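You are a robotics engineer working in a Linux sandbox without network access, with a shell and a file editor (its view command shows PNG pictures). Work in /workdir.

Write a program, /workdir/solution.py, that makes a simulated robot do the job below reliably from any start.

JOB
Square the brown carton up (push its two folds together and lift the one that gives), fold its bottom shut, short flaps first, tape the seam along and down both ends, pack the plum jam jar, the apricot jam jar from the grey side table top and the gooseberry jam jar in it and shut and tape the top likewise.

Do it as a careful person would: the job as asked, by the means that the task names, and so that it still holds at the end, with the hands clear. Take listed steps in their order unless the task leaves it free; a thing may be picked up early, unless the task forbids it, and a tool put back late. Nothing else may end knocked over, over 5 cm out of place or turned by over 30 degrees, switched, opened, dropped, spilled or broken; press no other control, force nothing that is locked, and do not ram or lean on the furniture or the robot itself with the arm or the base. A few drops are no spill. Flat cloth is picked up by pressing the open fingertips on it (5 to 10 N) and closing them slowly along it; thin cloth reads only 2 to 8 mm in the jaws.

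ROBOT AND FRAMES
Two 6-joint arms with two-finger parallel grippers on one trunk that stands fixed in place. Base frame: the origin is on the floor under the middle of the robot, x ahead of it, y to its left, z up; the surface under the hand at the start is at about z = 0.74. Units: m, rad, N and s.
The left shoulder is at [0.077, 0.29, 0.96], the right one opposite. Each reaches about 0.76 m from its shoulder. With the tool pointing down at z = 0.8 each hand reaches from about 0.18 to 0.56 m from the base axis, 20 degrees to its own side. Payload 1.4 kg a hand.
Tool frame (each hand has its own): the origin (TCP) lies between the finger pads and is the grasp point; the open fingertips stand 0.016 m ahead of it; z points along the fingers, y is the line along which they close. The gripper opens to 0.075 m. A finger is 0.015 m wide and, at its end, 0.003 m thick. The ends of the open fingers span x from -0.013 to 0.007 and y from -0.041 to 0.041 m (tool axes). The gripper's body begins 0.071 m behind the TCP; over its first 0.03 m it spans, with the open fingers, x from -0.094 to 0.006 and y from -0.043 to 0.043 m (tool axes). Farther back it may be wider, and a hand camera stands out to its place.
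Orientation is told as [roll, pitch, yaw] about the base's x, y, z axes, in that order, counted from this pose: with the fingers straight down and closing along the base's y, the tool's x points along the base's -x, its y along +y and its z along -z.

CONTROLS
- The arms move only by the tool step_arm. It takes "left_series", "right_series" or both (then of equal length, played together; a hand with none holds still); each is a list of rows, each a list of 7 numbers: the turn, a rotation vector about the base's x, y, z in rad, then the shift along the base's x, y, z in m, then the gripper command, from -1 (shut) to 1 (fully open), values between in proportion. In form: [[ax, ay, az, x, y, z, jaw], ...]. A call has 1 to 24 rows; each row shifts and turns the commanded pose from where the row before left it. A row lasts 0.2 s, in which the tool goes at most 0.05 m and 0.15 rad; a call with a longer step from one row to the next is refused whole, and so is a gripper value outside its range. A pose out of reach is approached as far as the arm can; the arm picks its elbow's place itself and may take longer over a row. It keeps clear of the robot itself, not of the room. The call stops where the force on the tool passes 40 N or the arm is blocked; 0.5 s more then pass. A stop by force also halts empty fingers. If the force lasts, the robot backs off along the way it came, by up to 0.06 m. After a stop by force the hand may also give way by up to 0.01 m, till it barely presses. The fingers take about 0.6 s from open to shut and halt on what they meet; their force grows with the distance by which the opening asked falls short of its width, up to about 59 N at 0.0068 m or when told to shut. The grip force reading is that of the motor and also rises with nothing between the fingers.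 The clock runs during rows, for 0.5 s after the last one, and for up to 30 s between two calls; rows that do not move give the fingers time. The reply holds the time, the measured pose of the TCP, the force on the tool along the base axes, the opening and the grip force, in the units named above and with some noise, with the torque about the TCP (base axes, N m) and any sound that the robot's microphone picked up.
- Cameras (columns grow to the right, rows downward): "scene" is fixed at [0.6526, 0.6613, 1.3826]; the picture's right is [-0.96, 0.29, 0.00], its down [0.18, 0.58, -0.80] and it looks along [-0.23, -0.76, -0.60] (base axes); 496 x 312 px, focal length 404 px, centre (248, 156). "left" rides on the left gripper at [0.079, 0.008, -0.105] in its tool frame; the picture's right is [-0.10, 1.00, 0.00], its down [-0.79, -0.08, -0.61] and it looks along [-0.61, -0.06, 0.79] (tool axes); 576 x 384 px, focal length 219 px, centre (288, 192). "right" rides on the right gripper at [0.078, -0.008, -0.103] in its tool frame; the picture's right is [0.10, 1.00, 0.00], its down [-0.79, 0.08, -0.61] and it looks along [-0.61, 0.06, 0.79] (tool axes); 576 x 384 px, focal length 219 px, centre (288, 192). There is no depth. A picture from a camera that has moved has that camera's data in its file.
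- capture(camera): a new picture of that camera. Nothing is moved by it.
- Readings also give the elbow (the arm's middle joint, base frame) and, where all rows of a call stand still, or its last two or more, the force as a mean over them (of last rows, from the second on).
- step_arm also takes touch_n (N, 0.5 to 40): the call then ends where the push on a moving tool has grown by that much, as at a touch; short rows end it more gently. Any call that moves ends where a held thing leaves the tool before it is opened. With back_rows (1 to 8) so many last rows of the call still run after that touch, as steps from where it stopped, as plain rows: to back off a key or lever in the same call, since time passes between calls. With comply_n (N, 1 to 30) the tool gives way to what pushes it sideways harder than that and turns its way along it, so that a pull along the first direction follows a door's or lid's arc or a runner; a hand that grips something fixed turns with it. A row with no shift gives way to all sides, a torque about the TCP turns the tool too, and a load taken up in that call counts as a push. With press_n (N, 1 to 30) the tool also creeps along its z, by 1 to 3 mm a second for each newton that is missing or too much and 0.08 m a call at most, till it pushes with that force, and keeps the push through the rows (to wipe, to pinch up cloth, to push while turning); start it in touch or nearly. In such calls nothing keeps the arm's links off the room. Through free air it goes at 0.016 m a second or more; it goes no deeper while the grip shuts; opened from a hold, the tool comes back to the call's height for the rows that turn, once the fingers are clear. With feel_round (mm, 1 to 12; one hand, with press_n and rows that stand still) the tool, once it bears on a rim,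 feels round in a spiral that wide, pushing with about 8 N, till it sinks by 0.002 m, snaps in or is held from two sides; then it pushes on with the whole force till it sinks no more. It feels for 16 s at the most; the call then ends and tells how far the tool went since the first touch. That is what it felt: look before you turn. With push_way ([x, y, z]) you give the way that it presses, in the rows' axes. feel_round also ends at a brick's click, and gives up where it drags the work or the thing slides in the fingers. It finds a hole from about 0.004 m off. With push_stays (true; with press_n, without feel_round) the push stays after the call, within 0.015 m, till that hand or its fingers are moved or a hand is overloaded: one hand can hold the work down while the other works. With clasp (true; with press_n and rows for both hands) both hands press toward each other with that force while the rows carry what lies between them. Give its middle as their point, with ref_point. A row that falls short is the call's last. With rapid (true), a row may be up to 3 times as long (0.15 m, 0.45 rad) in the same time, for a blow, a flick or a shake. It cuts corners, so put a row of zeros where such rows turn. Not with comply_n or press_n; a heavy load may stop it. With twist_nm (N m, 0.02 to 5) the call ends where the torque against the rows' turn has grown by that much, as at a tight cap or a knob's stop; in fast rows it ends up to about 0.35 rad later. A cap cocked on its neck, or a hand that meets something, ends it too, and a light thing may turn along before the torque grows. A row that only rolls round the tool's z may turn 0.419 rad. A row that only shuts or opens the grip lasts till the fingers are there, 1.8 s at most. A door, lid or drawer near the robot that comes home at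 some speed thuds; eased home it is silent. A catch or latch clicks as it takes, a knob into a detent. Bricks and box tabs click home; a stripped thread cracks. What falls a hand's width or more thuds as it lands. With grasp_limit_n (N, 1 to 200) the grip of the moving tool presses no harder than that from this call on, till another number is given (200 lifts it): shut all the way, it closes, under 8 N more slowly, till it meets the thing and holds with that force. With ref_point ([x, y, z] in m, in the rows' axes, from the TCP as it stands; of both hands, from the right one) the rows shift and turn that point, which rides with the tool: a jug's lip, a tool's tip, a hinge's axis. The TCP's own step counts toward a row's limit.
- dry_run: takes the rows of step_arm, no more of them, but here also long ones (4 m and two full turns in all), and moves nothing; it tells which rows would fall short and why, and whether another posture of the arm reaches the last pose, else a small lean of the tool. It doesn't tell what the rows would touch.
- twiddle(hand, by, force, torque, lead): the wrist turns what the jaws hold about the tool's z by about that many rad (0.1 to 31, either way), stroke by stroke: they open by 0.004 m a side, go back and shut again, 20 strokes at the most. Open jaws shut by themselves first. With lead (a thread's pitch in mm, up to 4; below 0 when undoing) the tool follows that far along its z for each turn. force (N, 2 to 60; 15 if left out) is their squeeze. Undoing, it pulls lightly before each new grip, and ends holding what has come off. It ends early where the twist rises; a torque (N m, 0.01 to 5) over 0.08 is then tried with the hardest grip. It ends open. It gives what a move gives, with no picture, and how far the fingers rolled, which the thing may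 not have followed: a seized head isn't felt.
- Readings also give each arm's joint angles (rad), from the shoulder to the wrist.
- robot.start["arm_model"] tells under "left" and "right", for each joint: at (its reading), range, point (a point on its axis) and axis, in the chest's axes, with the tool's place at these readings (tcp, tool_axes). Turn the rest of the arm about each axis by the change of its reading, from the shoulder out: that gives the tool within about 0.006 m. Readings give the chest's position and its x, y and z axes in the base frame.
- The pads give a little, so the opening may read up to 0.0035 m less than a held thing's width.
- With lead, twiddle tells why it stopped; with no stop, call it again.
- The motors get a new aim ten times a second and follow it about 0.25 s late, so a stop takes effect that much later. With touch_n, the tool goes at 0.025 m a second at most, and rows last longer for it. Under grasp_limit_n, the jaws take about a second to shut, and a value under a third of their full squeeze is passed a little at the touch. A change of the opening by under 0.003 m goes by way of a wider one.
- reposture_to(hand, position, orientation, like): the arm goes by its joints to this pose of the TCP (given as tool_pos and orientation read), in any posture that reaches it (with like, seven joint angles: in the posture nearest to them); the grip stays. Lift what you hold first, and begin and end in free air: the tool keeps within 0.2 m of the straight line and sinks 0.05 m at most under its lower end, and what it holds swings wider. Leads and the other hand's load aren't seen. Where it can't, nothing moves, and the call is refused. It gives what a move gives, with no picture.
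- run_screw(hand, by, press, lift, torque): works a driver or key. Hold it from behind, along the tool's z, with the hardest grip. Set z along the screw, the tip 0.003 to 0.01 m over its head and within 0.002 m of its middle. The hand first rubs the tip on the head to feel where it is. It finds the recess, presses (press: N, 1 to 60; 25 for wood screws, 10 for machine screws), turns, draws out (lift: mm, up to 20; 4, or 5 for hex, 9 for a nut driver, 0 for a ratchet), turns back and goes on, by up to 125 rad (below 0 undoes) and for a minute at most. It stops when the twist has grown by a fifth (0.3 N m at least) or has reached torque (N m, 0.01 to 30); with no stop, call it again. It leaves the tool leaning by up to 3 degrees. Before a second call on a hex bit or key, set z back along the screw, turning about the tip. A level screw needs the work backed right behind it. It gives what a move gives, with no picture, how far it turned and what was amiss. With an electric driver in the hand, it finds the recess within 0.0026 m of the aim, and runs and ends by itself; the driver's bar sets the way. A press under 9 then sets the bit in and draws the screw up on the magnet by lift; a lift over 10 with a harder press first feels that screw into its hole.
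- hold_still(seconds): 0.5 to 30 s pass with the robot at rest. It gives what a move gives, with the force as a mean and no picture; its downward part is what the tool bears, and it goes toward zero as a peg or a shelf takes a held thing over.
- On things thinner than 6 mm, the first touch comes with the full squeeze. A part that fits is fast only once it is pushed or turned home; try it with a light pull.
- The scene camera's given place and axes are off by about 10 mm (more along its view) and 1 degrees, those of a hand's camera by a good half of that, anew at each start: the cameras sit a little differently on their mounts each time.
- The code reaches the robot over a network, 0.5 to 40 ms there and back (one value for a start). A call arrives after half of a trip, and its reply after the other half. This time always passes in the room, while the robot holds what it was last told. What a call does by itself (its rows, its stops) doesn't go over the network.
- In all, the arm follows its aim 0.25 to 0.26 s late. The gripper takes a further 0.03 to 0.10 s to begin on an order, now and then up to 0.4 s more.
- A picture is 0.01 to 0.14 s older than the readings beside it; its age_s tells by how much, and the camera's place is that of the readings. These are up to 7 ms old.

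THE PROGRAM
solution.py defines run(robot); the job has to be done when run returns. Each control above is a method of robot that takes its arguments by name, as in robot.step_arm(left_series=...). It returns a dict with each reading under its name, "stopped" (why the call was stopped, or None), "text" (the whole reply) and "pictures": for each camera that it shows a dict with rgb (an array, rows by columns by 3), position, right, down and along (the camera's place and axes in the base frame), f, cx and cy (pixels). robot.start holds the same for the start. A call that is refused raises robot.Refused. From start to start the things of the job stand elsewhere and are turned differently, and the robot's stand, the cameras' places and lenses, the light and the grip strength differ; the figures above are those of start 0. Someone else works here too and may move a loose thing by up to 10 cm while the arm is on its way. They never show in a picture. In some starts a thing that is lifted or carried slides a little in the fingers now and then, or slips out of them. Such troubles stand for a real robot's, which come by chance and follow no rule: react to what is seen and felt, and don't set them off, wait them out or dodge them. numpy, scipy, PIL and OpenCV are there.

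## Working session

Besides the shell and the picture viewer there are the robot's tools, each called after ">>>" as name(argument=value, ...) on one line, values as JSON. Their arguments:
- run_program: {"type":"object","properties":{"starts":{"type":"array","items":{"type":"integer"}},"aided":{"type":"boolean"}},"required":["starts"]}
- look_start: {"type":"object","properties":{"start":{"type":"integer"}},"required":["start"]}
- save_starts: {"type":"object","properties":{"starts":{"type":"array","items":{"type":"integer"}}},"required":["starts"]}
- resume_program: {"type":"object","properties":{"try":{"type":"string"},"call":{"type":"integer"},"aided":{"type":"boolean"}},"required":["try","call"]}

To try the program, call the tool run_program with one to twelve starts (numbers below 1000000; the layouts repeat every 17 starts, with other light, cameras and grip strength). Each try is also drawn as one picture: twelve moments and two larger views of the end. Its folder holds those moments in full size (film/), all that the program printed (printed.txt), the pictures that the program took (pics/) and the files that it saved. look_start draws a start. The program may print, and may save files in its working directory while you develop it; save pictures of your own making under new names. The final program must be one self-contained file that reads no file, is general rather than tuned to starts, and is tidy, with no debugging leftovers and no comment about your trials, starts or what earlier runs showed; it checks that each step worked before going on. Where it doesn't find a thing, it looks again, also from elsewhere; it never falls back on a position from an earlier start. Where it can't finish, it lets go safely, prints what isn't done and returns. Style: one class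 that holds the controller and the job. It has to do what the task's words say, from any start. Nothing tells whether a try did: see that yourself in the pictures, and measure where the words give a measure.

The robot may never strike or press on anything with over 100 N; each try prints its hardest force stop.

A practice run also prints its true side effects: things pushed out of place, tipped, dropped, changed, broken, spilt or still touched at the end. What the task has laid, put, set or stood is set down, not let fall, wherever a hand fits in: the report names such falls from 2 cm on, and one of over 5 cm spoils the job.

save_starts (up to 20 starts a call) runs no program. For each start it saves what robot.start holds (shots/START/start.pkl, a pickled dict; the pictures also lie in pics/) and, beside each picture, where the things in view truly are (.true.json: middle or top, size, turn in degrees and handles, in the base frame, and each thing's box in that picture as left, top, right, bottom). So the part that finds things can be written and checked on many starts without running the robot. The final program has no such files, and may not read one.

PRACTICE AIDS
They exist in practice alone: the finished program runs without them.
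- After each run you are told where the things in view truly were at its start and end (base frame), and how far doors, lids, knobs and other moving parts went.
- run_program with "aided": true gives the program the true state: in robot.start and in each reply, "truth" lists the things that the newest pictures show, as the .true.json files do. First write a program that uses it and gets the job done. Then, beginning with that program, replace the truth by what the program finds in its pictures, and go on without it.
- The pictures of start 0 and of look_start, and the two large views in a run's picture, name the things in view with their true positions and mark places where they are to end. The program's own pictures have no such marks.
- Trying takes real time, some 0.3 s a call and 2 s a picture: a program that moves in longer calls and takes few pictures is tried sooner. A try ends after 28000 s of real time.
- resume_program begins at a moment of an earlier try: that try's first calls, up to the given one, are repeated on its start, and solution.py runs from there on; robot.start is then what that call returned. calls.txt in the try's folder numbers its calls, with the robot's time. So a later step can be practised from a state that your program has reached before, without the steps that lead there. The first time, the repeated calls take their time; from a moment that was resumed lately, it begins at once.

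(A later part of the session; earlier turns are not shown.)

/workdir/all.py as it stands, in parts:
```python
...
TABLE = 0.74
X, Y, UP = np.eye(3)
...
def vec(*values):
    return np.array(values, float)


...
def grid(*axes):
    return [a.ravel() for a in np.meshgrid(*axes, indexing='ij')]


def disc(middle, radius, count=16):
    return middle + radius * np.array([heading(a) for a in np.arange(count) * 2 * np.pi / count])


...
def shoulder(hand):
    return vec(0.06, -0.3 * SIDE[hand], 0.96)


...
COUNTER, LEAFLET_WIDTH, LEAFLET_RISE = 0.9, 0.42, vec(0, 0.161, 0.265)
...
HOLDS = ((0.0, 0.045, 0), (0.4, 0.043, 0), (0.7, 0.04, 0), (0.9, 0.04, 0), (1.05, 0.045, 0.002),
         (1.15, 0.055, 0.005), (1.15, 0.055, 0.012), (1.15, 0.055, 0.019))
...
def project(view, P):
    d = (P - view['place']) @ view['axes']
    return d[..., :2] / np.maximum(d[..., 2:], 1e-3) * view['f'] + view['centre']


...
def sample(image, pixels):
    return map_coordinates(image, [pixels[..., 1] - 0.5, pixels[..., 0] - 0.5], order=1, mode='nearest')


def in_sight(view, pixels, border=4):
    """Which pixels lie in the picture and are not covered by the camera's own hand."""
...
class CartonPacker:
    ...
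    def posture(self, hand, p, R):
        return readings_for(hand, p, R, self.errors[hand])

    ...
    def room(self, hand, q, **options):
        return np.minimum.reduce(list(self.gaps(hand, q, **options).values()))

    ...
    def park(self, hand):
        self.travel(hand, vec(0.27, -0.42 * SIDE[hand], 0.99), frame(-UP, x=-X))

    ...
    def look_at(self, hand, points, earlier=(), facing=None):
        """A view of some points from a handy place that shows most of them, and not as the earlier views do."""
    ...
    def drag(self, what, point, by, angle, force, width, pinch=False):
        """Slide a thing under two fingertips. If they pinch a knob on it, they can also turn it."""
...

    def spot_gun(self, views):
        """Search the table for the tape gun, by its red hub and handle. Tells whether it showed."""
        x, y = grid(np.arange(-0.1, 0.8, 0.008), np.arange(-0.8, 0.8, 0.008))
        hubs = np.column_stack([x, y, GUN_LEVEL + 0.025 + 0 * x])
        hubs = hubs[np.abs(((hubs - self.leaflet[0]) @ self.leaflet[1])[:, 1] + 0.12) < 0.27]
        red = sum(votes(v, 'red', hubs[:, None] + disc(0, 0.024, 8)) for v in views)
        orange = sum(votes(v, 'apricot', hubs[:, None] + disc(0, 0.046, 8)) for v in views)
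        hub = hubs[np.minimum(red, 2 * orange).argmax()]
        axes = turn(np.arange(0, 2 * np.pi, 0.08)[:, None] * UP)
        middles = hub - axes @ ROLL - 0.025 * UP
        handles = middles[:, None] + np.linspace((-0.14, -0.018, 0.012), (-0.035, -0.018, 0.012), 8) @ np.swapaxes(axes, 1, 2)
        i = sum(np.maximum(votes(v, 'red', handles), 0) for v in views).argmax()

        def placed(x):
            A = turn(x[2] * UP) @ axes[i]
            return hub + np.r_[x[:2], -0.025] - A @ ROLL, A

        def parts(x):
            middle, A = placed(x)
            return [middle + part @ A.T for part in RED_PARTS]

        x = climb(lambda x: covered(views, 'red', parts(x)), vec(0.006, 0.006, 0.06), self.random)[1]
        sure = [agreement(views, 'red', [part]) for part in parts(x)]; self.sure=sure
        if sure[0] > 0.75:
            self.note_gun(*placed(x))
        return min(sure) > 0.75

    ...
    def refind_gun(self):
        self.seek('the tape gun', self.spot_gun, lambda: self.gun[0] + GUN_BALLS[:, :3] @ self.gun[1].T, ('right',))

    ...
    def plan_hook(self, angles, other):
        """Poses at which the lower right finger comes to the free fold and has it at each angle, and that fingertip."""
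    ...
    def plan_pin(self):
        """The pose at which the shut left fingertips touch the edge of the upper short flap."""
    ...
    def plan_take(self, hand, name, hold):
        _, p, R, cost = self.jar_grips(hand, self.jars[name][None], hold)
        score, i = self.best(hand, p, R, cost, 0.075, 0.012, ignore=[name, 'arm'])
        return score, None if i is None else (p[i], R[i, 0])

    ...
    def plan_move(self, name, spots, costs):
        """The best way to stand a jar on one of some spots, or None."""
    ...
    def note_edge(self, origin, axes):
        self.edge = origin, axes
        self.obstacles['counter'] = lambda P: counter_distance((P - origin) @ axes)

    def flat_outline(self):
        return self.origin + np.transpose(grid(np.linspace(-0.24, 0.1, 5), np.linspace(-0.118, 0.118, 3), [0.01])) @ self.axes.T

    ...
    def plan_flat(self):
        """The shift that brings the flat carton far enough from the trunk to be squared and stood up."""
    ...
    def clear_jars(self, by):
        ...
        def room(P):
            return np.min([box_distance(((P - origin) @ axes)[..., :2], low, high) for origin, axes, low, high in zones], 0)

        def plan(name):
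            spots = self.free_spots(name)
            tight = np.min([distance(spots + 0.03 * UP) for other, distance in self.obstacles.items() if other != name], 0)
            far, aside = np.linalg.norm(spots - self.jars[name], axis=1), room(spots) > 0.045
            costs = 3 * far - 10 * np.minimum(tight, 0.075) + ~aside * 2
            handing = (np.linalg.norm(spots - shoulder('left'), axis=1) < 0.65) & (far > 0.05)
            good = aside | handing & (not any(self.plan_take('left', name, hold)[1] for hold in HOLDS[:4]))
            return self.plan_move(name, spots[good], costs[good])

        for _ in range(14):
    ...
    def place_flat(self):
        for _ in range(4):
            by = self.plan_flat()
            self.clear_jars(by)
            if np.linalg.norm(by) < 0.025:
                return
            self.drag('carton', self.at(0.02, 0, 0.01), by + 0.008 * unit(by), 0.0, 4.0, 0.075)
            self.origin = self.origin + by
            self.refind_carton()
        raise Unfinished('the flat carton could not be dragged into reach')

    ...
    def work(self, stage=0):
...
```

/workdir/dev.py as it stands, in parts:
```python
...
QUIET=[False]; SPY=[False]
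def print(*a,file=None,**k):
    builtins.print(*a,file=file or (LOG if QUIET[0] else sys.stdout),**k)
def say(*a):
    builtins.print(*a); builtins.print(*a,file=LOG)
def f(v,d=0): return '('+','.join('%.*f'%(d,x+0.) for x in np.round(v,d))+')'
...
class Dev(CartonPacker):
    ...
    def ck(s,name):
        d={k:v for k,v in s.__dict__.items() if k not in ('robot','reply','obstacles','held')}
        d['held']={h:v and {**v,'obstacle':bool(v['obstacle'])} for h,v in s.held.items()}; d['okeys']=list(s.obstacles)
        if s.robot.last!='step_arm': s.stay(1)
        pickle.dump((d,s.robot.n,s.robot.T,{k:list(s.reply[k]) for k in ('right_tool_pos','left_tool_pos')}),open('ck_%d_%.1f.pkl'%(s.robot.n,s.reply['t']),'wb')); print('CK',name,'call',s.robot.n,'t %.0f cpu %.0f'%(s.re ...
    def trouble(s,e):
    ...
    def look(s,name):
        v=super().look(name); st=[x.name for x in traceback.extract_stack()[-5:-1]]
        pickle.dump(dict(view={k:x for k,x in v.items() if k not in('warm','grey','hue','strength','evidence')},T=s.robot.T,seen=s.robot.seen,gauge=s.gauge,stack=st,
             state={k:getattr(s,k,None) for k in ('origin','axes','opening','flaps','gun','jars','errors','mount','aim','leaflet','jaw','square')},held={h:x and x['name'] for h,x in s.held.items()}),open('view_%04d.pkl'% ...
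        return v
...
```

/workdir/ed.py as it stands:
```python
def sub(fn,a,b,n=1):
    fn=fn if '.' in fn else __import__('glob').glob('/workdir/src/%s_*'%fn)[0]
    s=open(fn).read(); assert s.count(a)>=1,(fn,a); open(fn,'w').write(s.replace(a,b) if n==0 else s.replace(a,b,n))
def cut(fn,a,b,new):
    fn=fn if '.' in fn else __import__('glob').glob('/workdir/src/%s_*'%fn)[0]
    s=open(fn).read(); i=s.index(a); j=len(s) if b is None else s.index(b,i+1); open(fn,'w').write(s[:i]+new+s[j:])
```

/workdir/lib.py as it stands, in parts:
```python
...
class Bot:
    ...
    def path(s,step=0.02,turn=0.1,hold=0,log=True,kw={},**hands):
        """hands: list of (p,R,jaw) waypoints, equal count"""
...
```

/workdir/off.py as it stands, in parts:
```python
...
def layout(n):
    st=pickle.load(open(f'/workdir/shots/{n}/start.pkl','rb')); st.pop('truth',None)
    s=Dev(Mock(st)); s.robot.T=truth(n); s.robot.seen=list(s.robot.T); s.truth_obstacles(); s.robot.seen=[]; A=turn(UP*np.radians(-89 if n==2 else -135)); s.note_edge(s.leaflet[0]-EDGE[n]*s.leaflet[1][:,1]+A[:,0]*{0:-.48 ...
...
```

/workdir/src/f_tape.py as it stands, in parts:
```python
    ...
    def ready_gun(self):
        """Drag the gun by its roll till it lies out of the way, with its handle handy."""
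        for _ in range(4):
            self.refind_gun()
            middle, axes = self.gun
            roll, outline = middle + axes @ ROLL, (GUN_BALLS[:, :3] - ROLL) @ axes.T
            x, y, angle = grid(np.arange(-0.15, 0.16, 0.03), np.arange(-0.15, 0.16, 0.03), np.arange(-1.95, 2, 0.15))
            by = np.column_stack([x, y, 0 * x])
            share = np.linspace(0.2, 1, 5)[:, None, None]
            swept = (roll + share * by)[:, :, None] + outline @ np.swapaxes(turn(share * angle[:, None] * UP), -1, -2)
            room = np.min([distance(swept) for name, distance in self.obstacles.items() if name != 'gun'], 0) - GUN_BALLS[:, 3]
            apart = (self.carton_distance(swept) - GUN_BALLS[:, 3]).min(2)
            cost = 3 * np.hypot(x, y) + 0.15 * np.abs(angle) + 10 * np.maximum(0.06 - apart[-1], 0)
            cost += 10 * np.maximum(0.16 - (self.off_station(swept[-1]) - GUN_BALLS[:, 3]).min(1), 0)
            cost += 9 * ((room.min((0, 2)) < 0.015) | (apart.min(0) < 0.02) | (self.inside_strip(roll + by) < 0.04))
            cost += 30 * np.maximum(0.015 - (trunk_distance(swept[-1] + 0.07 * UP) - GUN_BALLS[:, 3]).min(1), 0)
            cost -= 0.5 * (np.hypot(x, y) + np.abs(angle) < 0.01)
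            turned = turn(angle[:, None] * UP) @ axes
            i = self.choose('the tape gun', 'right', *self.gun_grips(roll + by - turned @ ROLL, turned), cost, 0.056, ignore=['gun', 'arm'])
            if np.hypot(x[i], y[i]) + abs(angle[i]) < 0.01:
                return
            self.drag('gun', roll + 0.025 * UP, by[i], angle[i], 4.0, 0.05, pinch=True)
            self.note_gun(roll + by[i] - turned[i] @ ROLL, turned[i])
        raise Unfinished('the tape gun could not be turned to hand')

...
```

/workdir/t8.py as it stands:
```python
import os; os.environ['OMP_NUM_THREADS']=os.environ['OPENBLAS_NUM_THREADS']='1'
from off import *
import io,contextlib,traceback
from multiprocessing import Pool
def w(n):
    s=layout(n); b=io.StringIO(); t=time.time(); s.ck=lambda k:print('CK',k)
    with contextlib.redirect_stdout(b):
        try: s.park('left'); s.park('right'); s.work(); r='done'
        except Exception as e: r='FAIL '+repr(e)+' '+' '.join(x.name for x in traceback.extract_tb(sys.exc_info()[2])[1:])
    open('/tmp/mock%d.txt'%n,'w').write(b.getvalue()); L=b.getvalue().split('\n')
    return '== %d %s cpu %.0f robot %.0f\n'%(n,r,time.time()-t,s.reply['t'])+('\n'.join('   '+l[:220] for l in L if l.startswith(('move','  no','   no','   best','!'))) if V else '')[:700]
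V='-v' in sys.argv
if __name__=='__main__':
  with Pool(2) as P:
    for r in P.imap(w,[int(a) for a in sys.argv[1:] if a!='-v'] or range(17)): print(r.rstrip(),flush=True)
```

View /workdir/v/m.png

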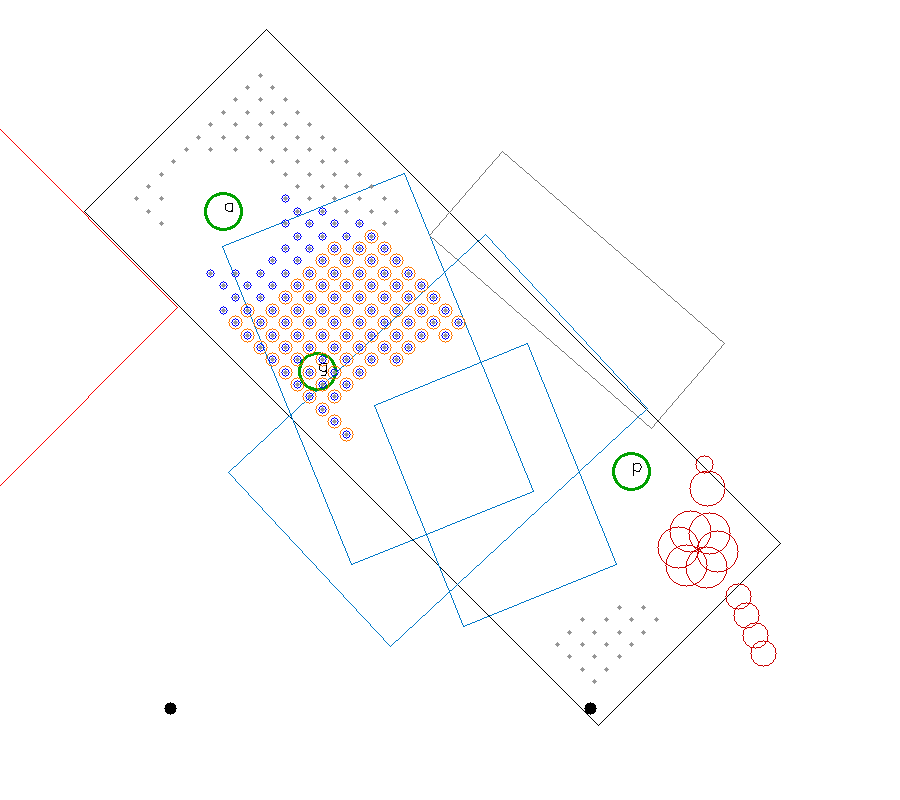

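```bash
cd /workdir; python3 - <<'E'
from ed import *
cut('h',"            far, aside = np.linalg.norm","            return self.plan_move(name, spots[good]","""            far, aside = np.linalg.norm(spots - self.jars[name], axis=1), room(spots)
            costs = 3 * far - 10 * np.minimum(tight, 0.075) + np.clip(50 * (0.045 - aside), 0, 2.5)
            handing = (np.linalg.norm(spots - shoulder('left'), axis=1) < 0.65) & (far > 0.05)
            handing &= not any(self.plan_take('left', name, hold)[1] for hold in HOLDS[:4])
            good = handing | (aside > max(room(self.jars[name]) + 0.015, 0.01))
""")
sub('ca',"    def spot_gun(self, views):",'''    def find_counter(self):
        """Find the counter's face: of the lines along it that show from all sides, the nearest."""
        corner, axes = self.edge
        top = corner + (COUNTER - TABLE) * UP
        back, slope = grid(np.arange(0, 0.14, 0.002), np.arange(-0.06, 0.061, 0.015))
        y, views, scores = np.linspace(-0.05, -0.25, 40), [], []
        lines = top + (slope[:, None] * y - back[:, None])[..., None] * axes[:, 0] + y[:, None] * axes[:, 1]
        for _ in range(3):
            views.append(self.look_at('left', disc(top + axes @ vec(-0.06, -0.12, 0), 0.1, 8), views))
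            pixels = np.array([project(views[-1], lines + side * axes[:, 0]) for side in (-0.003, 0.003)])
            grey, strength = sample(views[-1]['grey'], pixels) + 1, sample(views[-1]['strength'], pixels)
            plain = in_sight(views[-1], pixels).all(0) & (grey[0] > 80)
            scores.append((plain * np.minimum(np.abs(np.log(grey[0] / grey[1])) + np.abs(strength[1] - strength[0]), 0.2)).mean(1))
        score = np.median(scores, 0); print('counter',f(np.max(scores,1),2),'%.2f'%score.max(),back[score.argmax()])
        if score.max() > 0.08:
            self.note_edge(corner - back[score > 0.8 * score.max()].min() * axes[:, 0], axes)

    def spot_gun(self, views):''')
sub('ca',"        self.refind_gun()\n        del","        self.refind_gun()\n        self.find_counter()\n        self.park('left')\n        del")
E
python3 t8.py -v 11; cat > solution.py <<'E'
import os; os.environ['OMP_NUM_THREADS']=os.environ['OPENBLAS_NUM_THREADS']='1'
import sys; sys.path.insert(0,'/workdir')
from dev import *
cv2.setNumThreads(1)
def run(robot):
    QUIET[0]=True
    s=Dev(robot)
    try:
        s.work(-1); say('DONE')
    except Exception as e:
        say('FAIL',repr(e),' '.join('%s:%d'%(x.name,x.lineno) for x in traceback.extract_tb(sys.exc_info()[2])[1:]),'call',s.robot.n)
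        for c in ('scene','left','right'): s.look(c)
    say(' '.join(getattr(s,'cks',[])),'cpu %.0f'%time.process_time())
E
cat src/d_carton.py src/e_flaps.py src/f_tape.py
```

```text
== 11 FAIL Unfinished('the carton is out of reach') work persist square_up place_flat drag cpu 7 robot 184
   move apricot left (0.9, 0.04, 0) (0.694,0.144,0.740) (0.610,0.206,0.740) L (-0.34,-0.28,0.00)
   move plum right (0.7, 0.04, 0) (0.580,0.004,0.740) (0.398,-0.359,0.740) L (0.23,-0.06,0.00)
   move apricot left (1.05, 0.045, 0.002) (0.610,0.206,0.740) (0.770,0.224,0.740) L (-0.45,-0.17,0.00)
   move gooseberry left (0.9, 0.04, 0) (0.541,0.090,0.740) (0.628,0.224,0.740) L (-0.36,-0.27,0.00)
   !59 the carton is out of reach @drag<place_flat<square_up
   !65 the carton is out of reach @drag<place_flat<square_up
   !71 the carton is out of reach @drag<place_flat<square_up
   !77 the carton is out of reach @drag<place_flat<square_up
   !83 the carton is out of reach @drag<place_flat<square_up

    # ------------------------------------------------------------ squaring and turning the carton

    def at(self, *local):
        return self.origin + self.axes @ vec(*local)

    def feel(self, hand, p, R, point):
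        """Press lightly on what lies at a pose. Returns how much higher it is than thought."""
        self.go(**{hand: [(p + 0.005 * UP, R)]}, step=0.008)
        self.go(**{hand: [(p - 0.001 * UP, R)]}, step=0.002, pushes={hand: -3 * UP}, rest=1)
        high = -self.lag(hand, point)[2] - 0.001
        self.go(**{hand: [(p + (high + 0.005) * UP, R)]}, step=0.003, pushes={hand: np.zeros(3)}); print('feel',hand,'%.1f'%(high*1000))
        return np.clip(high, -0.006, 0.008)

    def plan_hook(self, angles, other):
        """Poses at which the lower right finger comes to the free fold and has it at each angle, and that fingertip."""
        u, v = self.axes[:, 0], self.axes[:, 1]
        radii = np.interp(angles, np.radians([20, 60]), [0.135, 0.122])
        arc = np.stack([-LONG / 2 - radii * np.cos(angles) - CARD * np.sin(angles), 0 * angles,
                        CARD + radii * np.sin(angles) - CARD * np.cos(angles)], 1)
        arc = np.vstack([arc[0] + (-0.02, 0, 0.035), arc[0] + (-0.02, 0, -0.003), arc])
        azimuth, tilt, roll, across = grid(bearing(u) + np.arange(-0.6, 0.61, 0.1), np.arange(0.3, 1.0, 0.05),
                                           (-np.pi / 2, np.pi / 2), (-0.02, -0.01, 0, 0.01))
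        R = leaning(azimuth, tilt, roll)
        tip = TIP - np.sign(R[:, 2, 1, None]) * Y * 0.0315
        offset = across[:, None] * v - 0.01 * np.abs(R[:, :, 0] @ u)[:, None] * u - spin(R, tip)
        hook = self.origin + arc @ self.axes.T + offset[:, None]
        cost = 0.8 * np.abs(azimuth - bearing(u)) + 2 * np.abs(tilt - 0.4) + 10 * np.abs(across + 0.02)
        i = self.choose('the free fold', 'right', hook, R[:, None], cost, width=0.06, tips=False, ignore=['carton'],
                        enough=0.015, other=other)
        print('hook',azimuth[i]-bearing(u),tilt[i],across[i])
        return hook[i], R[i], tip[i]

    def plan_pin(self):
        """The pose at which the shut left fingertips touch the edge of the upper short flap."""
        v = self.axes[:, 1]
        azimuth, tilt, roll = grid(bearing(v) + np.arange(-0.3, 0.31, 0.05), np.arange(0.55, 1.0, 0.05), (-np.pi / 2, np.pi / 2))
        R = leaning(azimuth, tilt, roll)
        edge = self.at(-0.02, -0.114, 0.008) - (np.abs(v @ R[:, :, :2]) @ (0.01, 0.003))[:, None] * v - R @ TIP
        i = self.choose('the lower flap', 'left', edge[:, None] + np.array([0.03 * UP + 0.012 * v, -0.009 * v, 0.012 * v]), R[:, None],
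                        2 * np.abs(azimuth - bearing(v)) + 2 * tilt, tips=False, ignore=['carton', 'arm'], enough=0.003)
        print('pin',azimuth[i]-bearing(v),tilt[i])
        return edge[i], R[i]

    def pin_lower_layer(self, edge, R):
        """Set the left fingertips on the narrow strip of the lower flap that the upper one leaves bare."""
        v = self.axes[:, 1]
        if self.opening > FLAT:
            self.travel('left', edge - 0.015 * v + 0.02 * UP, R, jaw=-1.0)
            self.go(left=[(edge - 0.008 * v + 0.002 * UP, R), (edge + 0.004 * v + 0.002 * UP, R), (edge + 0.004 * v - 0.004 * UP, R)], step=0.004)
            return
        self.travel('left', edge + 0.014 * v + 0.03 * UP, R, jaw=-1.0)
        self.confirm_carton('left')
        edge = edge + self.feel('left', edge + 0.014 * v + 0.0052 * UP, R, TIP) * UP
        for _ in range(3):
            self.go(left=[(edge - 0.01 * v + 0.011 * UP, R), (edge - 0.01 * v, R)], step=0.005)
            self.settle('left', within=0.0007, tries=3); self.show('left')
            self.go(left=[(edge + 0.004 * v, R)], step=0.002)
            self.settle('left', tries=2); self.show('left')
            self.go(left=[(edge + 0.0055 * v - 0.004 * UP, R)], step=0.0015); self.show('left')
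            self.stay(4, pushes={'left': -7 * UP + 0.7 * v}); self.show('left'); self.spy('left')
            sunk = 0.004 + self.lag('left')[2]; print('sunk',sunk)
            if 0 < sunk < 0.0048:
                return
            self.stay(2, pushes={'left': np.zeros(3)})
            self.shift('left', 0.012 * UP - 0.003 * v, step=0.004)
            edge = edge + 0.004 * v
        raise Slipped('the lower flap could not be held')

    def push_fold(self):
        """Hold the lower layer, lift the free fold and push it toward the other one, so far that it springs back to square."""
        u, v, pin = self.axes[:, 0], self.axes[:, 1], self.plan_pin()
        shares = vec(0, 0, 0.025, 0.05, 0.08, 0.11, 0.15, 0.22, 0.33, 0.44, 0.55, 0.66, 0.78, 0.89, 1)
        angles = self.opening + (np.radians(135) - self.opening) * shares
        hook, R, tip = self.plan_hook(angles, self.posture('left', *pin)); show=lambda:(self.show('right',pt=tip),self.show('left'))
        self.travel('right', hook[0], R, jaw=0.6)
        self.confirm_carton('right')
        if self.opening == FLAT:
            hook = hook + self.feel('right', hook[1], R, tip) * UP
        self.go(right=[(hook[1] + 0.003 * UP, R)], step=0.005)
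        self.settle('right', tries=2)
        self.pin_lower_layer(*pin)
        self.stay(4, pushes={'left': -14 * UP + v})
        self.go(right=[(hook[2], R)], step=0.003)
        slid = 0.0
        for p, angle in zip(hook[2:], angles):
            force = np.interp(angle, np.radians([20, 35, 60, 90]), [5.0, 4.0, 2.5, 1.5])
            self.go(right=[(p + slid * u, R)], step=0.004 + 0.003 * angle, rest=int(angle < 0.4),
                    pushes={'right': force * (u - (angle > 1.5) * UP), 'left': -14 * UP + v - 0.3 * force * u}); show()
            if angle < 0.4:
                slid -= self.lag('right', tip) @ u; print('slid %.1f'%(slid*1000))
            if 0.2<angle<0.25 or 0.5<angle<0.6: self.spy('left')
            if slid > 0.025:
                break
        else:
            self.robot.hold_still(seconds=20)
            self.go(right=[(p + slid * u, R) for p in hook[-2:1 + np.searchsorted(angles, 1.4):-1]], step=0.015, pushes={'right': np.zeros(3)})
            self.opening = np.pi / 2
        self.shift('right', -0.04 * u + 0.02 * UP, pushes={'right': np.zeros(3)})
        self.stay(2, pushes={'left': np.zeros(3)})
        self.shift('left', -0.03 * v + 0.02 * UP, step=0.008)

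    def square_up(self):
        if self.opening == FLAT:
            self.place_flat(); self.ck('placed')
        if self.opening < np.radians(82):
            self.push_fold()
            self.refind_carton(); self.ck('opened')
        if self.opening < np.radians(82):
            raise Unfinished('the carton sprang back')
        self.square = True

    def middle(self):
        return self.at(-SHORT / 2 * np.cos(self.opening), 0, CARD + SHORT / 2 * np.sin(self.opening))

    def panel(self, name):
        """Middle of a flap's crease (or of a wall), and the directions along, outward and to its inner face."""
        origin, axes = carton_panels(self.opening, self.flaps)[name][:2]
        return self.at(*origin), self.axes @ axes

    def corners(self):
        return self.origin + np.vstack(carton_pieces(self.opening, self.flaps)) @ self.axes.T

    def flap_grips(self, hand, name):
        """Poses at which the fingers can pinch a flap by its edge, and their costs."""
        crease, axes = self.panel(name)
        along, out, inner = axes.T
        askew, flip, aside = (a[:, None] for a in grid(np.arange(-0.9, 0.91, 0.1), (-1, 1), (-0.03, 0, 0.03)))
        p, R = crease + 0.055 * out + aside * along, frame(np.tan(askew) * along - out, y=flip * inner)
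        shape = hand_balls(hand, 0.056)
        free = (self.carton_distance(p[:, None] + shape[:, :3] @ np.swapaxes(R, 1, 2)) - shape[:, 3]).min(1) > 0.003
        return p[free], R[free], (0.5 * np.abs(askew) + 3 * np.abs(aside))[free, 0]

    def carry_carton(self, end, spot, direction):
        """Take the carton by a flap of one end and stand it with that end up, at a spot, its long side in a direction."""
        middle, corners = self.middle(), self.corners()
        out = self.axes[:, 1] * (1 if end == 'top' else -1)
        rise = np.arccos(np.clip(out[2], -1, 1)) * unit(np.cross(out, UP))
        risen = vec(0, 0.25, 0.5, 0.75, 1, 1, 1)[:, None]
        lift = vec(0, 0.012, 0.025, 0.03, 0.03, 0.02, 0) * (1 if out[2] < 0.7 else 0.5)
        nearest = (direction - bearing(turn(rise) @ self.axes[:, 0]) + np.pi / 2) % np.pi - np.pi / 2
        holds = [(wall, 0.0) for wall in WALLS]
        if abs(out[2]) < 0.5:
            holds += product([max(WALLS, key=lambda wall: self.panel(wall)[0][2])], (0.15, 0.3, 0.45, 0.6))
        plans = []
        for yaw, moved in product((nearest, nearest - np.sign(nearest) * np.pi), (vec(0, 0, 0, 0.2, 0.6, 1, 1), vec(0, 0.1, 0.4, 0.7, 0.9, 1, 1))):
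            M = turn(moved[:, None] * yaw * UP) @ turn(risen * rise)
            swung = (corners - middle) @ np.swapaxes(M, 1, 2)
            centres = middle + moved[:, None] * (vec(*spot[:2], 0) - middle)
            centres[:, 2] = TABLE + lift - swung[..., 2].min(1)
            squeeze = min([0.015] + [distance(centres[1:, None] + swung[1:]).min() for distance in self.obstacles.values()])
            for hand, (wall, ahead) in product(HANDS, holds):
                p, R, cost = self.flap_grips(hand, (wall, end))
                places, turns = centres + spin(M, p[:, None] - middle), M @ R[:, None]
                ends = places[:, [0, -1]] - 0.042 * turns[:, [0, -1]][..., 2]
                backed = eased(hand, ends, turns[:, [0, -1]])
                backed[:, 0], turns[:, 0] = (turn(ahead * unit(rise)) @ a[:, 0] for a in (backed, turns))
                places = np.concatenate([ends[:, :1], places, ends[:, 1:]], 1)
                turns = np.concatenate([backed[:, :1], turns, backed[:, 1:]], 1)
                score, i = self.best(hand, places, turns, cost + 0.2 * abs(yaw) + 0.4 * (wall in WALLS[1::2])
                                     + 2 * ahead - 30 * squeeze, 0.05, ignore=['carton', 'arm'])
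                if i is not None:
                    plans.append((score, hand, list(zip(places[i], turns[i])), M[-1], centres[-1], (wall, ahead, yaw, moved[2], cost[i], squeeze)))
        if not plans:
            raise Unfinished('no flap to carry the carton by is in reach')
        score, hand, path, M, centre, why = max(plans, key=lambda plan: plan[0]); print('carry',hand,'%.2f'%score,why[0],f(np.array(why[1:]),3))
        self.park(OTHER[hand])
        self.travel(hand, *path[0], jaw=0.5)
        self.confirm_carton(hand)
        self.go(**{hand: path[1:2]}, step=0.01)
        self.stay(6, jaws={hand: -1.0}); self.show(hand)
        if self.width(hand) < 0.0005:
            raise Slipped('the fingers missed the flap')
        self.take_up(hand, 'carton', 0.0, TIP, TIP, [])
        self.go(**{hand: path[2:-2]}, step=0.012, swing=0.06)
        self.go(**{hand: path[-2:-1]}, step=0.005)
        self.release(hand, 0.056)
        self.origin, self.axes = centre + M @ (self.origin - middle), M @ self.axes
        self.go(**{hand: path[-1:]}, step=0.01)

    def turn_over(self):
        """Lift the carton between two fingertips on its long sides, below and beside its centre of gravity,
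        so that it swings most of the way round, and roll it down onto its bottom."""
        top, way = self.seam()
        across, spot = np.cross(way, UP), vec(*top[:2], TABLE)
        stages = np.array([(0.04, 0.046, 0.018, 0), (0.04, 0.046, 0, 0), (0.065, 0.202, 0, 0.5), (0.065, 0.186, 0, 0.5),
                           (0.015, 0.181, 0, 0.75), (-0.04, 0.155, 0, 1), (-0.045, 0.122, 0, 1), (-0.045, 0.122, 0.022, 1)])
        pivots = spot + stages[:, :1] * way + stages[:, 1:2] * UP
        paths, other, toward = {}, None, {'left': -across, 'right': across}
        for hand in HANDS:
            R = leaning(*grid(np.arange(-np.pi, np.pi, 0.15), np.arange(0.5, 1.5, 0.1), np.arange(-np.pi, np.pi, np.pi / 6)))
            shape = hand_balls(hand, 0)
            R = R[(((shape[:, :3] - TIP) @ np.swapaxes(R, 1, 2)) @ toward[hand] + shape[:, 3]).max(1) < -0.004]
            k, rolled = grid(np.arange(len(R)), (0, -0.3, 0.3, -0.6, 0.6))
            R = turn(rolled[:, None, None] * stages[:, 3:] * across) @ R[k, None]
            off = SHORT / 2 + CARD + 0.008 * np.abs(R[..., 0] @ across) + stages[:, 2]
            p = pivots - off[..., None] * toward[hand] - R @ TIP
            cost = np.abs(R[:, 0, :, 2] @ toward[hand] - 0.75) + 2 * np.abs(np.abs(R[:, 0, :, 0] @ across) - 0.3) + np.abs(rolled)
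            i = self.choose('a long wall', hand, p, R, cost, ignore=['carton'] + ['arm'] * (other is None), other=other)
            paths[hand], other = list(zip(p[i], R[i])), self.posture(hand, p[i], R[i]); print('tip',hand,rolled[i],f(R[i,0,:,2]@np.column_stack([way,across,UP]),2),f(R[i,0,:,1]@np.column_stack([way,across,UP]),2))
        for hand in HANDS:
            self.travel(hand, *paths[hand][0], jaw=-1.0)
        self.confirm_carton('right')
        self.go(**{h: paths[h][1:2] for h in HANDS}, step=0.006)
        self.settle(*HANDS, within=0.003, tries=2)
        self.stay(4, pushes={h: 4 * toward[h] for h in HANDS}); self.show(*HANDS)
        self.go(**{h: paths[h][2:3] for h in HANDS}, step=0.008, rest=5); self.show(*HANDS); self.spy('left')
        self.go(**{h: paths[h][3:-1] for h in HANDS}, step=0.006, rest=1); self.show(*HANDS); self.spy('left')
        self.stay(2, pushes={h: np.zeros(3) for h in HANDS})
        self.go(**{h: paths[h][-1:] for h in HANDS}, step=0.008)
        M = turn(np.pi * across)
        self.origin, self.axes = spot + M @ (self.origin - top), M @ self.axes

    # ------------------------------------------------------------ flaps

    def seam(self):
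        """Middle of the upper face, and the direction along it from the right hand's end to the left hand's."""
        along = self.axes[:, 0]
        return self.middle() + (DEEP + CARD) / 2 * UP, along * np.sign(along @ (shoulder('left') - self.middle()))

    def upper_flaps(self):
        """The short flaps and the long flaps that are uppermost, each by the hand that folds it."""
        end, way = 'top' if self.axes[2, 1] > 0 else 'bottom', self.seam()[1]
< truncated lines 234-330 >
        self.travel('right', path[0][0] + 0.005 * UP, path[0][1], jaw=1.0)
        self.go(right=path[:1], step=0.008)
        self.settle('right')
        self.go(right=path[1:5], step=0.005, pushes={'right': -3 * UP})
        for pose, width, force in zip(path[5:], widths[5:], (3, 3, 1.5, 1.5)):
            self.go(right=[pose], step=0.005, jaws={'right': jaw_for(width)}, pushes={'right': -force * UP}, rest=1)
        self.robot.hold_still(seconds=20)
        self.go(right=path[4:5], step=0.008, jaws={'right': 1.0}, pushes={'right': np.zeros(3)})
        self.go(right=[path[2], (path[0][0] + 0.005 * UP, path[0][1])], step=0.012)
        self.flaps[name] = np.pi / 2

    def fold_long(self, short=None):
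        """Fold both long flaps, the near one ahead, and keep them down under the two fingertips of the left hand.
        A short flap that would spring up is first pressed down, till the near flap covers it."""
        names, way = self.upper_flaps()[1], self.seam()[1]
        near = np.radians([-5, 0, 6, 12, 18, 25, 33, 42, 50, 58, 66, 77, 88])
        far = np.radians([-5, 0, 6, 12, 18, 25, 33, 40, 42, 42, 43, 48, 55, 62, 69, 76, 83, 90])
        wait = len(near) if short else 0
        angles = {'right': np.r_[near, [np.pi / 2] * (wait + len(far) - len(near))], 'left': far}
        flaps, plans = {short: np.radians(104)} if short else {}, {}
        sense = np.sign(self.panel(names['left'][0])[1][:, 0] @ way)
        sideways, flip = grid(np.arange(0.4, 1.15, 0.1), (-1, 1))
        flaps.update({names['right']: np.maximum(angles['right'][wait:], 0), names['left']: np.maximum(far, 0)})
        plans['left'] = self.plan_stroke('left', names['left'], far, 0.065 * way,
                                         (0.0, -sense * sideways[:, None], flip[:, None]), np.abs(sideways - 0.9), flaps)
        other = np.array([self.aim['left']] * wait + [self.posture('left', *pose) for pose in plans['left']])
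        flaps.update({names['right']: np.maximum(angles['right'], 0), names['left']: np.r_[np.zeros(wait), np.maximum(far, 0)]})
        ahead, sideways, flip = grid(np.arange(0.2, 1.05, 0.1), np.arange(-0.3, 0.71, 0.1), (-1, 1))
        share = np.interp(angles['right'], np.radians([0, 60]), [0.3, 1])
        plans['right'] = self.plan_stroke('right', names['right'], angles['right'], (0.01 if short else 0.037) * way,
                                          (ahead[:, None] * share, -sense * sideways[:, None], flip[:, None]),
                                          np.abs(ahead - 0.5) + np.abs(sideways - (0.4 if short else 0.2)), flaps, other, 0.054,
                                          np.where(angles['right'] < np.pi / 2, PADS_APART, 0))
        if short:
            flaps.update({names['right']: np.maximum(near, 0) * (near < 0.9), names['left']: 0.0})
            pressing = self.plan_pressing(short, flaps, np.array([self.posture('right', *pose) for pose in plans['right'][:wait]]))
        across = np.cross(way, UP)
        if short:
            self.travel('left', *pressing[0], jaw=-1.0)
            self.go(left=pressing[1:], step=0.005, pushes={'left': -5 * UP})
            self.stay(4, pushes={'left': -15 * UP - 2.5 * across}); self.show('left')
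            self.flaps[short] = np.pi / 2
        moving = {h: names[h] for h in (('right',) if short else HANDS)}
        self.straddle({h: plans[h] for h in moving})
        self.strokes(moving, angles, plans, 7.0, range(1, len(near)))
        self.go(right=plans['right'][-1:], step=0.003, jaws={'right': -1.0}, pushes={'right': -9 * UP + 2 * across})
        self.flaps[names['right']] = np.pi / 2
        if short:
            self.go(left=pressing[:1], step=0.008, pushes={'left': np.zeros(3)})
            self.straddle({'left': plans['left']})
            self.stay(3, pushes={'right': -17 * UP + 3.5 * across})
        self.strokes({'left': names['left']}, angles, plans, 7.0, range(len(near) - wait + bool(short), len(far) - 1))
        self.go(left=plans['left'][-1:], step=0.003, pushes={'left': -13 * UP}, rest=1); self.show(*HANDS); self.look('left'); self.state()
        self.flaps[names['left']] = np.pi / 2
        p, R = plans['right'][-1]
        self.go(right=[(p - 0.06 * R[:, 2], R)], step=0.01, pushes={'right': np.zeros(3)})
        p, R = plans['left'][-1]
        turns = turn(np.arange(0, 0.6, 0.05)[:, None] * unit(np.cross(R[:, 2], -UP))) @ R
        places = p + R @ TIP - turns @ TIP
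        i = self.choose('the seam', 'left', places[:, None], turns[:, None], 3 * np.abs(turns[:, 2, 2] + 0.89), PADS_APART, ignore=['carton', 'arm']); print('steep',np.arccos(-turns[i,2,2]))
        self.go(left=[(places[i], turns[i])], swing=0.05); self.show('left')

    def plan_pressing(self, name, flaps, other):
        """Poses that take a half folded short flap down onto the jars under the shut fingers, clear of the other hand."""
        way, angles = self.seam()[1], np.radians([25, 50, 70, 90, 104])
        tips = self.panel(name)[0] + 0.05 * self.flap_axes(name, angles)[..., 1] + 0.02 * np.cross(way, UP) + 0.005 * UP
        askew, tilt, roll = grid(np.arange(-0.3, 0.91, 0.15), np.arange(0.3, 0.9, 0.1), np.arange(-3, 3) * np.pi / 6)
        R = leaning(bearing(-way) + askew, tilt, roll)[:, None]
        p = tips[np.minimum(np.arange(len(other)) + 2, 4)] - R @ TIP
        i = self.choose(f'the {" ".join(name)} flap', 'left', p, R, 2 * np.abs(tilt - 0.45) + 0.3 * np.abs(askew - 0.3),
                        enough=0.012, tips=False, other=other, flaps=flaps)
        print('press',askew[i],tilt[i],roll[i])
        return [(tip - R[i, 0] @ TIP, R[i, 0]) for tip in tips]

    # ------------------------------------------------------------ the tape gun

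    def note_gun(self, middle, axes):
        self.gun = middle, axes
        self.obstacles['gun'] = lambda P: gun_distance((P - middle) @ axes)

    def gun_grips(self, middles, axes):
        """Poses over and round the handle of a gun that lies in any number of ways."""
        return (middles + axes @ GUN_GRIP)[:, None] + vec(0.07, 0)[:, None] * UP, (axes @ GUN_IN_TOOL)[:, None]

    def ready_gun(self):
        """Drag the gun by its roll till it lies out of the way, with its handle handy."""
        for _ in range(4):
            self.refind_gun()
            middle, axes = self.gun
            roll, outline = middle + axes @ ROLL, (GUN_BALLS[:, :3] - ROLL) @ axes.T
            x, y, angle = grid(np.arange(-0.15, 0.16, 0.03), np.arange(-0.15, 0.16, 0.03), np.arange(-1.95, 2, 0.15))
            by = np.column_stack([x, y, 0 * x])
            share = np.linspace(0.2, 1, 5)[:, None, None]
            swept = (roll + share * by)[:, :, None] + outline @ np.swapaxes(turn(share * angle[:, None] * UP), -1, -2)
            room = np.min([distance(swept) for name, distance in self.obstacles.items() if name != 'gun'], 0) - GUN_BALLS[:, 3]
            apart = (self.carton_distance(swept) - GUN_BALLS[:, 3]).min(2)
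            cost = 3 * np.hypot(x, y) + 0.15 * np.abs(angle) + 10 * np.maximum(0.06 - apart[-1], 0)
            cost += 10 * np.maximum(0.16 - (self.off_station(swept[-1]) - GUN_BALLS[:, 3]).min(1), 0)
            cost += 9 * ((room.min((0, 2)) < 0.015) | (apart.min(0) < 0.02) | (self.inside_strip(roll + by) < 0.04))
            cost += 30 * np.maximum(0.015 - (trunk_distance(swept[-1] + 0.07 * UP) - GUN_BALLS[:, 3]).min(1), 0)
            cost -= 0.5 * (np.hypot(x, y) + np.abs(angle) < 0.01)
            turned = turn(angle[:, None] * UP) @ axes
            i = self.choose('the tape gun', 'right', *self.gun_grips(roll + by - turned @ ROLL, turned), cost, 0.056, ignore=['gun', 'arm'])
            if np.hypot(x[i], y[i]) + abs(angle[i]) < 0.01:
                return
            self.drag('gun', roll + 0.025 * UP, by[i], angle[i], 4.0, 0.05, pinch=True)
            self.note_gun(roll + by[i] - turned[i] @ ROLL, turned[i])
        raise Unfinished('the tape gun could not be turned to hand')

    def take_gun(self):
        """Grip the lying gun by its handle and lift it."""
        def grip():
            return self.gun[0] + self.gun[1] @ GUN_GRIP, self.gun[1] @ GUN_IN_TOOL.T

        was, R = grip()
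        self.travel('right', was + 0.07 * UP, R, jaw=0.5)
        if not self.spot_gun([self.look('right')]):
            self.confirm_gun('right')
        p, R = grip(); print('     regrip',f((p-was)*1000,1))
        if np.linalg.norm(p - was) > 0.02:
            raise Slipped('the tape gun is not where it was')
        self.go(right=[(p + 0.05 * UP, R), (p, R)], step=0.012)
        self.settle('right')
        self.stay(6, jaws={'right': -1.0}); self.show('right')
        if not 0.016 < self.width('right') < 0.03:
            raise Slipped('the fingers missed the handle of the tape gun')
        middle, roller = (GUN_IN_TOOL @ (point - GUN_GRIP) for point in (vec(0.03, -0.005, 0), ROLLER))
        self.take_up('right', 'gun', 4.0, middle, roller, np.column_stack([(GUN_BALLS[:, :3] - GUN_GRIP) @ GUN_IN_TOOL.T, GUN_BALLS[:, 3]]))
        self.shift('right', 0.06 * UP, step=0.008)

    def gun_pose(self, roller, way, lean):
        """Tool pose with the roller at a place and the gun's handle raised by lean from the way it is drawn."""
        R = frame(np.cross(UP, way), x=-np.cos(lean) * way - np.sin(lean) * UP) @ GUN_IN_TOOL.T
        return roller - R @ self.held['right']['point'], R

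    def roller(self):
        p, R = self.pose('right')
        return p + R @ self.held['right']['point']

    def plan_steadying(self, top, way, gun_postures):
        """Poses that bring one pad of the left hand down on the far flap, clear of the passing gun."""
        across = np.cross(way, UP)
        azimuth, tilt, roll, along = grid(bearing(-across) + np.arange(-0.2, 0.91, 0.1), np.arange(0.6, 1.15, 0.1),
                                          (-np.pi / 2, np.pi / 2), (0.0, 0.02, 0.04, 0.06, 0.075))
        R = leaning(azimuth, tilt, roll)
        upper = np.sign(R[:, 2, 1, None]) * Y * 0.0375
        p = top + along[:, None] * way + 0.052 * across - spin(R, TIP + upper)
        lower = (p + spin(R, TIP - upper * 1.1) - top) @ across - 0.01 * np.abs(R[:, :, 0] @ across)
        p = np.repeat(p[:, None], len(gun_postures), 1)
        i = self.choose('the far flap, beside the gun,', 'left', p, R[:, None], 9 * (lower < SHORT / 2 + CARD + 0.004) + 3 * np.abs(along - 0.04), 0.075, 0.02,
                        ignore=['carton'], other=gun_postures)
        print('steady',f(np.r_[azimuth[i]-bearing(-across),tilt[i],roll[i],along[i],lower[i]],3))
        return [(p[i, 0] + 0.02 * UP + 0.012 * across, R[i]), (p[i, 0] + 0.008 * UP, R[i]), (p[i, 0], R[i])]

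    def tape_seam(self):
        """Draw one strip up the end wall, along the seam and down the other end wall."""
        top, way = self.seam()
        radius, half, press = ROLLER_RADIUS, LONG / 2 + CARD, 6.0

        def pose(x, z, lean):
            return self.gun_pose(top + x * way + z * UP, way, np.radians(lean))

        def draw(x, z, lean, push=None, step=0.005, rest=0, counter=None):
            pushes = {} if push is None else {'right': push[0] * way + push[1] * UP}
            paths = {'right': [pose(x, z, lean)]}
            if counter is not None:
                pushes['left'], paths['left'] = counter[0] * way + counter[1] * UP, [self.aimed('left')]
            self.go(**paths, step=step, swing=0.05, pushes=pushes, rest=rest); Taper(self,top,way).rep('%d %d'%(x*1000,z*1000))
            return (self.roller() - top) @ way, (self.roller() - top) @ UP

        ahead = [(-0.03, radius, 90), (0.01, radius, 80), (0.05, radius, 68), (half, radius, 50), (half + radius, -0.05, 48), (half + 0.045, -0.03, 59)]
        steadying = self.plan_steadying(top, way, np.array([self.posture('right', *pose(*a)) for a in ahead]))
        start = -half - radius
        self.travel('right', *pose(start - 0.02, -0.05, 97))
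        draw(start - 0.006, -0.05, 97)
        self.settle('right')
        for start in start + vec(0, 0.006, 0.012, 0.018):
            draw(start, -0.05, 97, (press, 0), rest=4, counter=(-2, -19))
            if self.exerted('right') @ way > 0.6 * press:
                break
        self.heard.clear()
        wall = draw(start, -0.003, 97, (press, 1))[0]
        if 'rip' not in self.heard:
            draw(wall - 0.03, -0.003, 97, (0, 0), counter=(0, -12))
            raise Unfinished('the tape did not catch on the end wall')
        draw(wall + 0.002, radius + 0.008, 97, (1.2, 0), 0.003)
        edge = wall + radius - 0.004
        draw(edge + 0.006, radius + 0.008, 97, (0.3, 0), 0.003, counter=(0, -12))
        draw(edge + 0.008, radius, 97, (0.3, -press), 0.002)
        level = draw(-0.03, radius, 90)[1]; self.ck('half')
        self.shift('left', -0.04 * self.aimed('left')[1][:, 2], step=0.008, pushes={'left': np.zeros(3)})
        self.travel('left', *steadying[0], jaw=1.0)
        self.go(left=steadying[1:], step=0.004)
        self.stay(3, pushes={'left': -11 * UP})
        x = draw(half - 0.022, level, 54)[0]
        x = draw(2 * half - 0.032 - x, level, 50)[0]; self.ck('edge')
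        draw(x, level, 50, (0, -0.5), rest=2)
        draw(half + radius + 0.004, level, 48, (0, 0), 0.003)
        draw(half + radius + 0.004, -0.012, 47, (0, 0), 0.003)
        self.settle('right', within=0.002)
        draw(half + radius - 0.003, -0.014, 47, (-press, -0.5), 0.001, rest=2, counter=(3, -11))
        wall = draw(half + radius - 0.003, -0.055, 47, (-press, -1))[0]; self.ck('down')
        draw(wall, -0.055, 59)
        draw(wall + 0.006, -0.055, 59, (0, 0), 0.002, rest=2, counter=(0, -11))
        draw(wall + 0.04, -0.03, 59)
        self.go(left=steadying[1::-1], step=0.006, pushes={'left': np.zeros(3)})
        self.park('left')
        self.go(right=[pose(wall + 0.035, 0.05, 59), pose(0.0, 0.06, 65)], step=0.012, swing=0.05)

    def check_tape(self):
        """Look at both ends: the strip has to show along the seam and down the end wall."""
        way = self.seam()[1]
        views = [self.look_at(hand, self.corners()[::5], facing=-SIDE[hand] * way) for hand in HANDS]
        if not self.spot_carton(views):
            self.refind_carton()
        top, way = self.seam()
        for view in views:
            end = -SIDE[view['name']] * way
            corner, aside = top + (LONG / 2 + CARD) * end, np.linspace(-0.015, 0.015, 5)[:, None, None] * np.cross(way, UP)
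            seam, wall = np.linspace(top, corner - 0.01 * end, 12), np.linspace(corner - 0.008 * UP, corner - 0.025 * UP, 6)
            for line in [seam] + [wall] * int(unit(view['place'] - corner) @ end > 0.2):
                taped, shown = (votes(view, colour, line + aside).mean() for colour in ('tape', 'card')); print('     tape',view['name'],len(line),'%.2f %.2f'%(taped,shown),'%.2f'%(unit(view['place'] - corner) @ end))
                if shown > 0.5 and taped < 0.35 * shown:
                    raise Unfinished('the tape does not lie as it should')
```

```bash
cd /workdir; python3 - <<'E'
from ed import *
sub('h',"        for _ in range(4):\n            by = self.plan_flat()","        for _ in range(6):\n            by = self.plan_flat()")
sub('h',"                return\n            self.drag('carton'","                return\n            by = by / np.ceil(np.linalg.norm(by) / 0.17)\n            self.drag('carton'")
E
time python3 t8.py; grep -h "^drag carton" /tmp/mock*.txt | head -40
```

```text
== 0 done cpu 34 robot 943
== 1 done cpu 34 robot 960
== 2 done cpu 31 robot 972
== 3 done cpu 34 robot 940
== 4 done cpu 42 robot 976
== 5 done cpu 35 robot 990
== 6 done cpu 45 robot 1018
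== 7 done cpu 40 robot 980
== 8 done cpu 35 robot 991
== 9 done cpu 37 robot 892
== 10 done cpu 36 robot 968
== 11 FAIL Unfinished('the carton is out of reach') work persist square_up place_flat drag cpu 9 robot 199
== 12 done cpu 48 robot 1027
== 13 done cpu 34 robot 946
== 14 done cpu 34 robot 936
== 15 done cpu 36 robot 974
== 16 done cpu 36 robot 958
drag carton right (0.058,0.000,0.000) 0.00 score 1.60
drag carton right (0.038,0.000,0.000) 0.00 score 1.60
drag carton right (0.056,0.045,0.000) 0.00 score 1.60
drag carton left (0.091,0.091,0.000) 0.00 score 1.23
drag carton right (0.097,0.054,0.000) 0.00 score 1.60
drag carton right (0.097,0.054,0.000) 0.00 score 1.48
drag carton right (0.117,0.064,0.000) 0.00 score 1.60
drag carton right (0.058,0.000,0.000) 0.00 score 1.60
drag carton right (0.067,0.034,0.000) 0.00 score 1.60
drag carton right (0.087,0.054,0.000) 0.00 score 1.60
drag carton left (0.000,0.148,0.000) 0.00 score 1.60
drag carton right (0.056,0.045,0.000) 0.00 score 1.60
drag carton right (0.108,0.000,0.000) 0.00 score 1.60
drag carton right (0.087,0.049,0.000) 0.00 score 1.60
drag carton right (0.087,0.044,0.000) 0.00 score 1.60
drag carton right (0.112,0.069,0.000) 0.00 score 1.60
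drag carton right (0.117,0.074,0.000) 0.00 score 1.60
drag carton right (0.128,0.032,0.000) 0.00 score 1.60
drag carton right (0.058,0.000,0.000) 0.00 score 1.60
real	5m13.821s
user	9m28.146s
sys	0m24.203s
```

```bash
cd /workdir; cat > t30.py <<'E'
import os; os.environ['OMP_NUM_THREADS']=os.environ['OPENBLAS_NUM_THREADS']='1'
from off import *
import io,contextlib
n=int(sys.argv[1]); s=layout(n); o=s.origin.copy()
for k in JARS: del s.obstacles[k]
del s.obstacles['gun']
shares = vec(0, 0, 0.025, 0.05, 0.08, 0.11, 0.15, 0.22, 0.33, 0.44, 0.55, 0.66, 0.78, 0.89, 1); angles = FLAT + (np.radians(135) - FLAT) * shares
sys.stdout.write('%s u %s\n'%(o,s.axes[:,0]))
for x in np.arange(0.18,-0.01,-0.02):
    L=''
    for y in np.arange(0.2,-0.01,-0.02):
        s.origin=o+vec(x,y,0); lf=s.obstacles['leaflet'](s.flat_outline()).min()
        with contextlib.redirect_stdout(io.StringIO()):
            try: pin=s.plan_pin(); c='p'; s.plan_hook(angles,s.posture('left',*pin)); c='ok'
            except Unfinished as e: c='P' if 'lower' in str(e) else 'H'
        L+='%3s%3d '%(c,lf*100)
    sys.stdout.write('%.2f '%x+L+'\n')
E
python3 t30.py 11; grep -A3 "no choice" /tmp/mock11.txt | head
```

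```text
[ 0.4437 -0.1389  0.74  ] u [0.9272 0.3746 0.    ]
0.18  ok  5  ok  4  ok  3  ok  1  ok  0  ok -1  ok -2  ok -4  ok -5  ok -7  ok -8 
0.16  ok  4  ok  3  ok  1  ok  0  ok -1  ok -2  ok -3  ok -4  ok -5  ok -6  ok -7 
0.14  ok  4  ok  3  ok  2  ok  1  ok  0  ok  0  ok -1  ok -3  ok -4  ok -5  ok -6 
0.12  ok  6  ok  4  ok  3  ok  2  ok  1  ok  0  ok  0  ok -1  ok -2  ok -4  ok -5 
0.10  ok  7  ok  6  ok  5  ok  3  ok  2  ok  1  ok  0  ok  0  ok -1  ok -2  ok -3 
0.08  ok  8  ok  7  ok  6  ok  5  ok  4  ok  3  ok  1  ok  0  ok  0  ok -1  ok -2 
0.06  ok  9  ok  8  ok  7  ok  6  ok  5  ok  4  ok  3  ok  2  ok  0  ok  0  ok -1 
0.04  ok 11  ok 10  ok  8  ok  7  ok  6  ok  5  ok  4  ok  3  ok  2  ok  1  ok  0 
0.02   H 12   H 11   H 10   H  9   H  8   H  6   H  5   H  4   H  3   H  2   H  1 
0.00   H 13   H 12   H 11   H 10   H  9   H  8   H  7   H  5   H  4   H  3   H  2 
```

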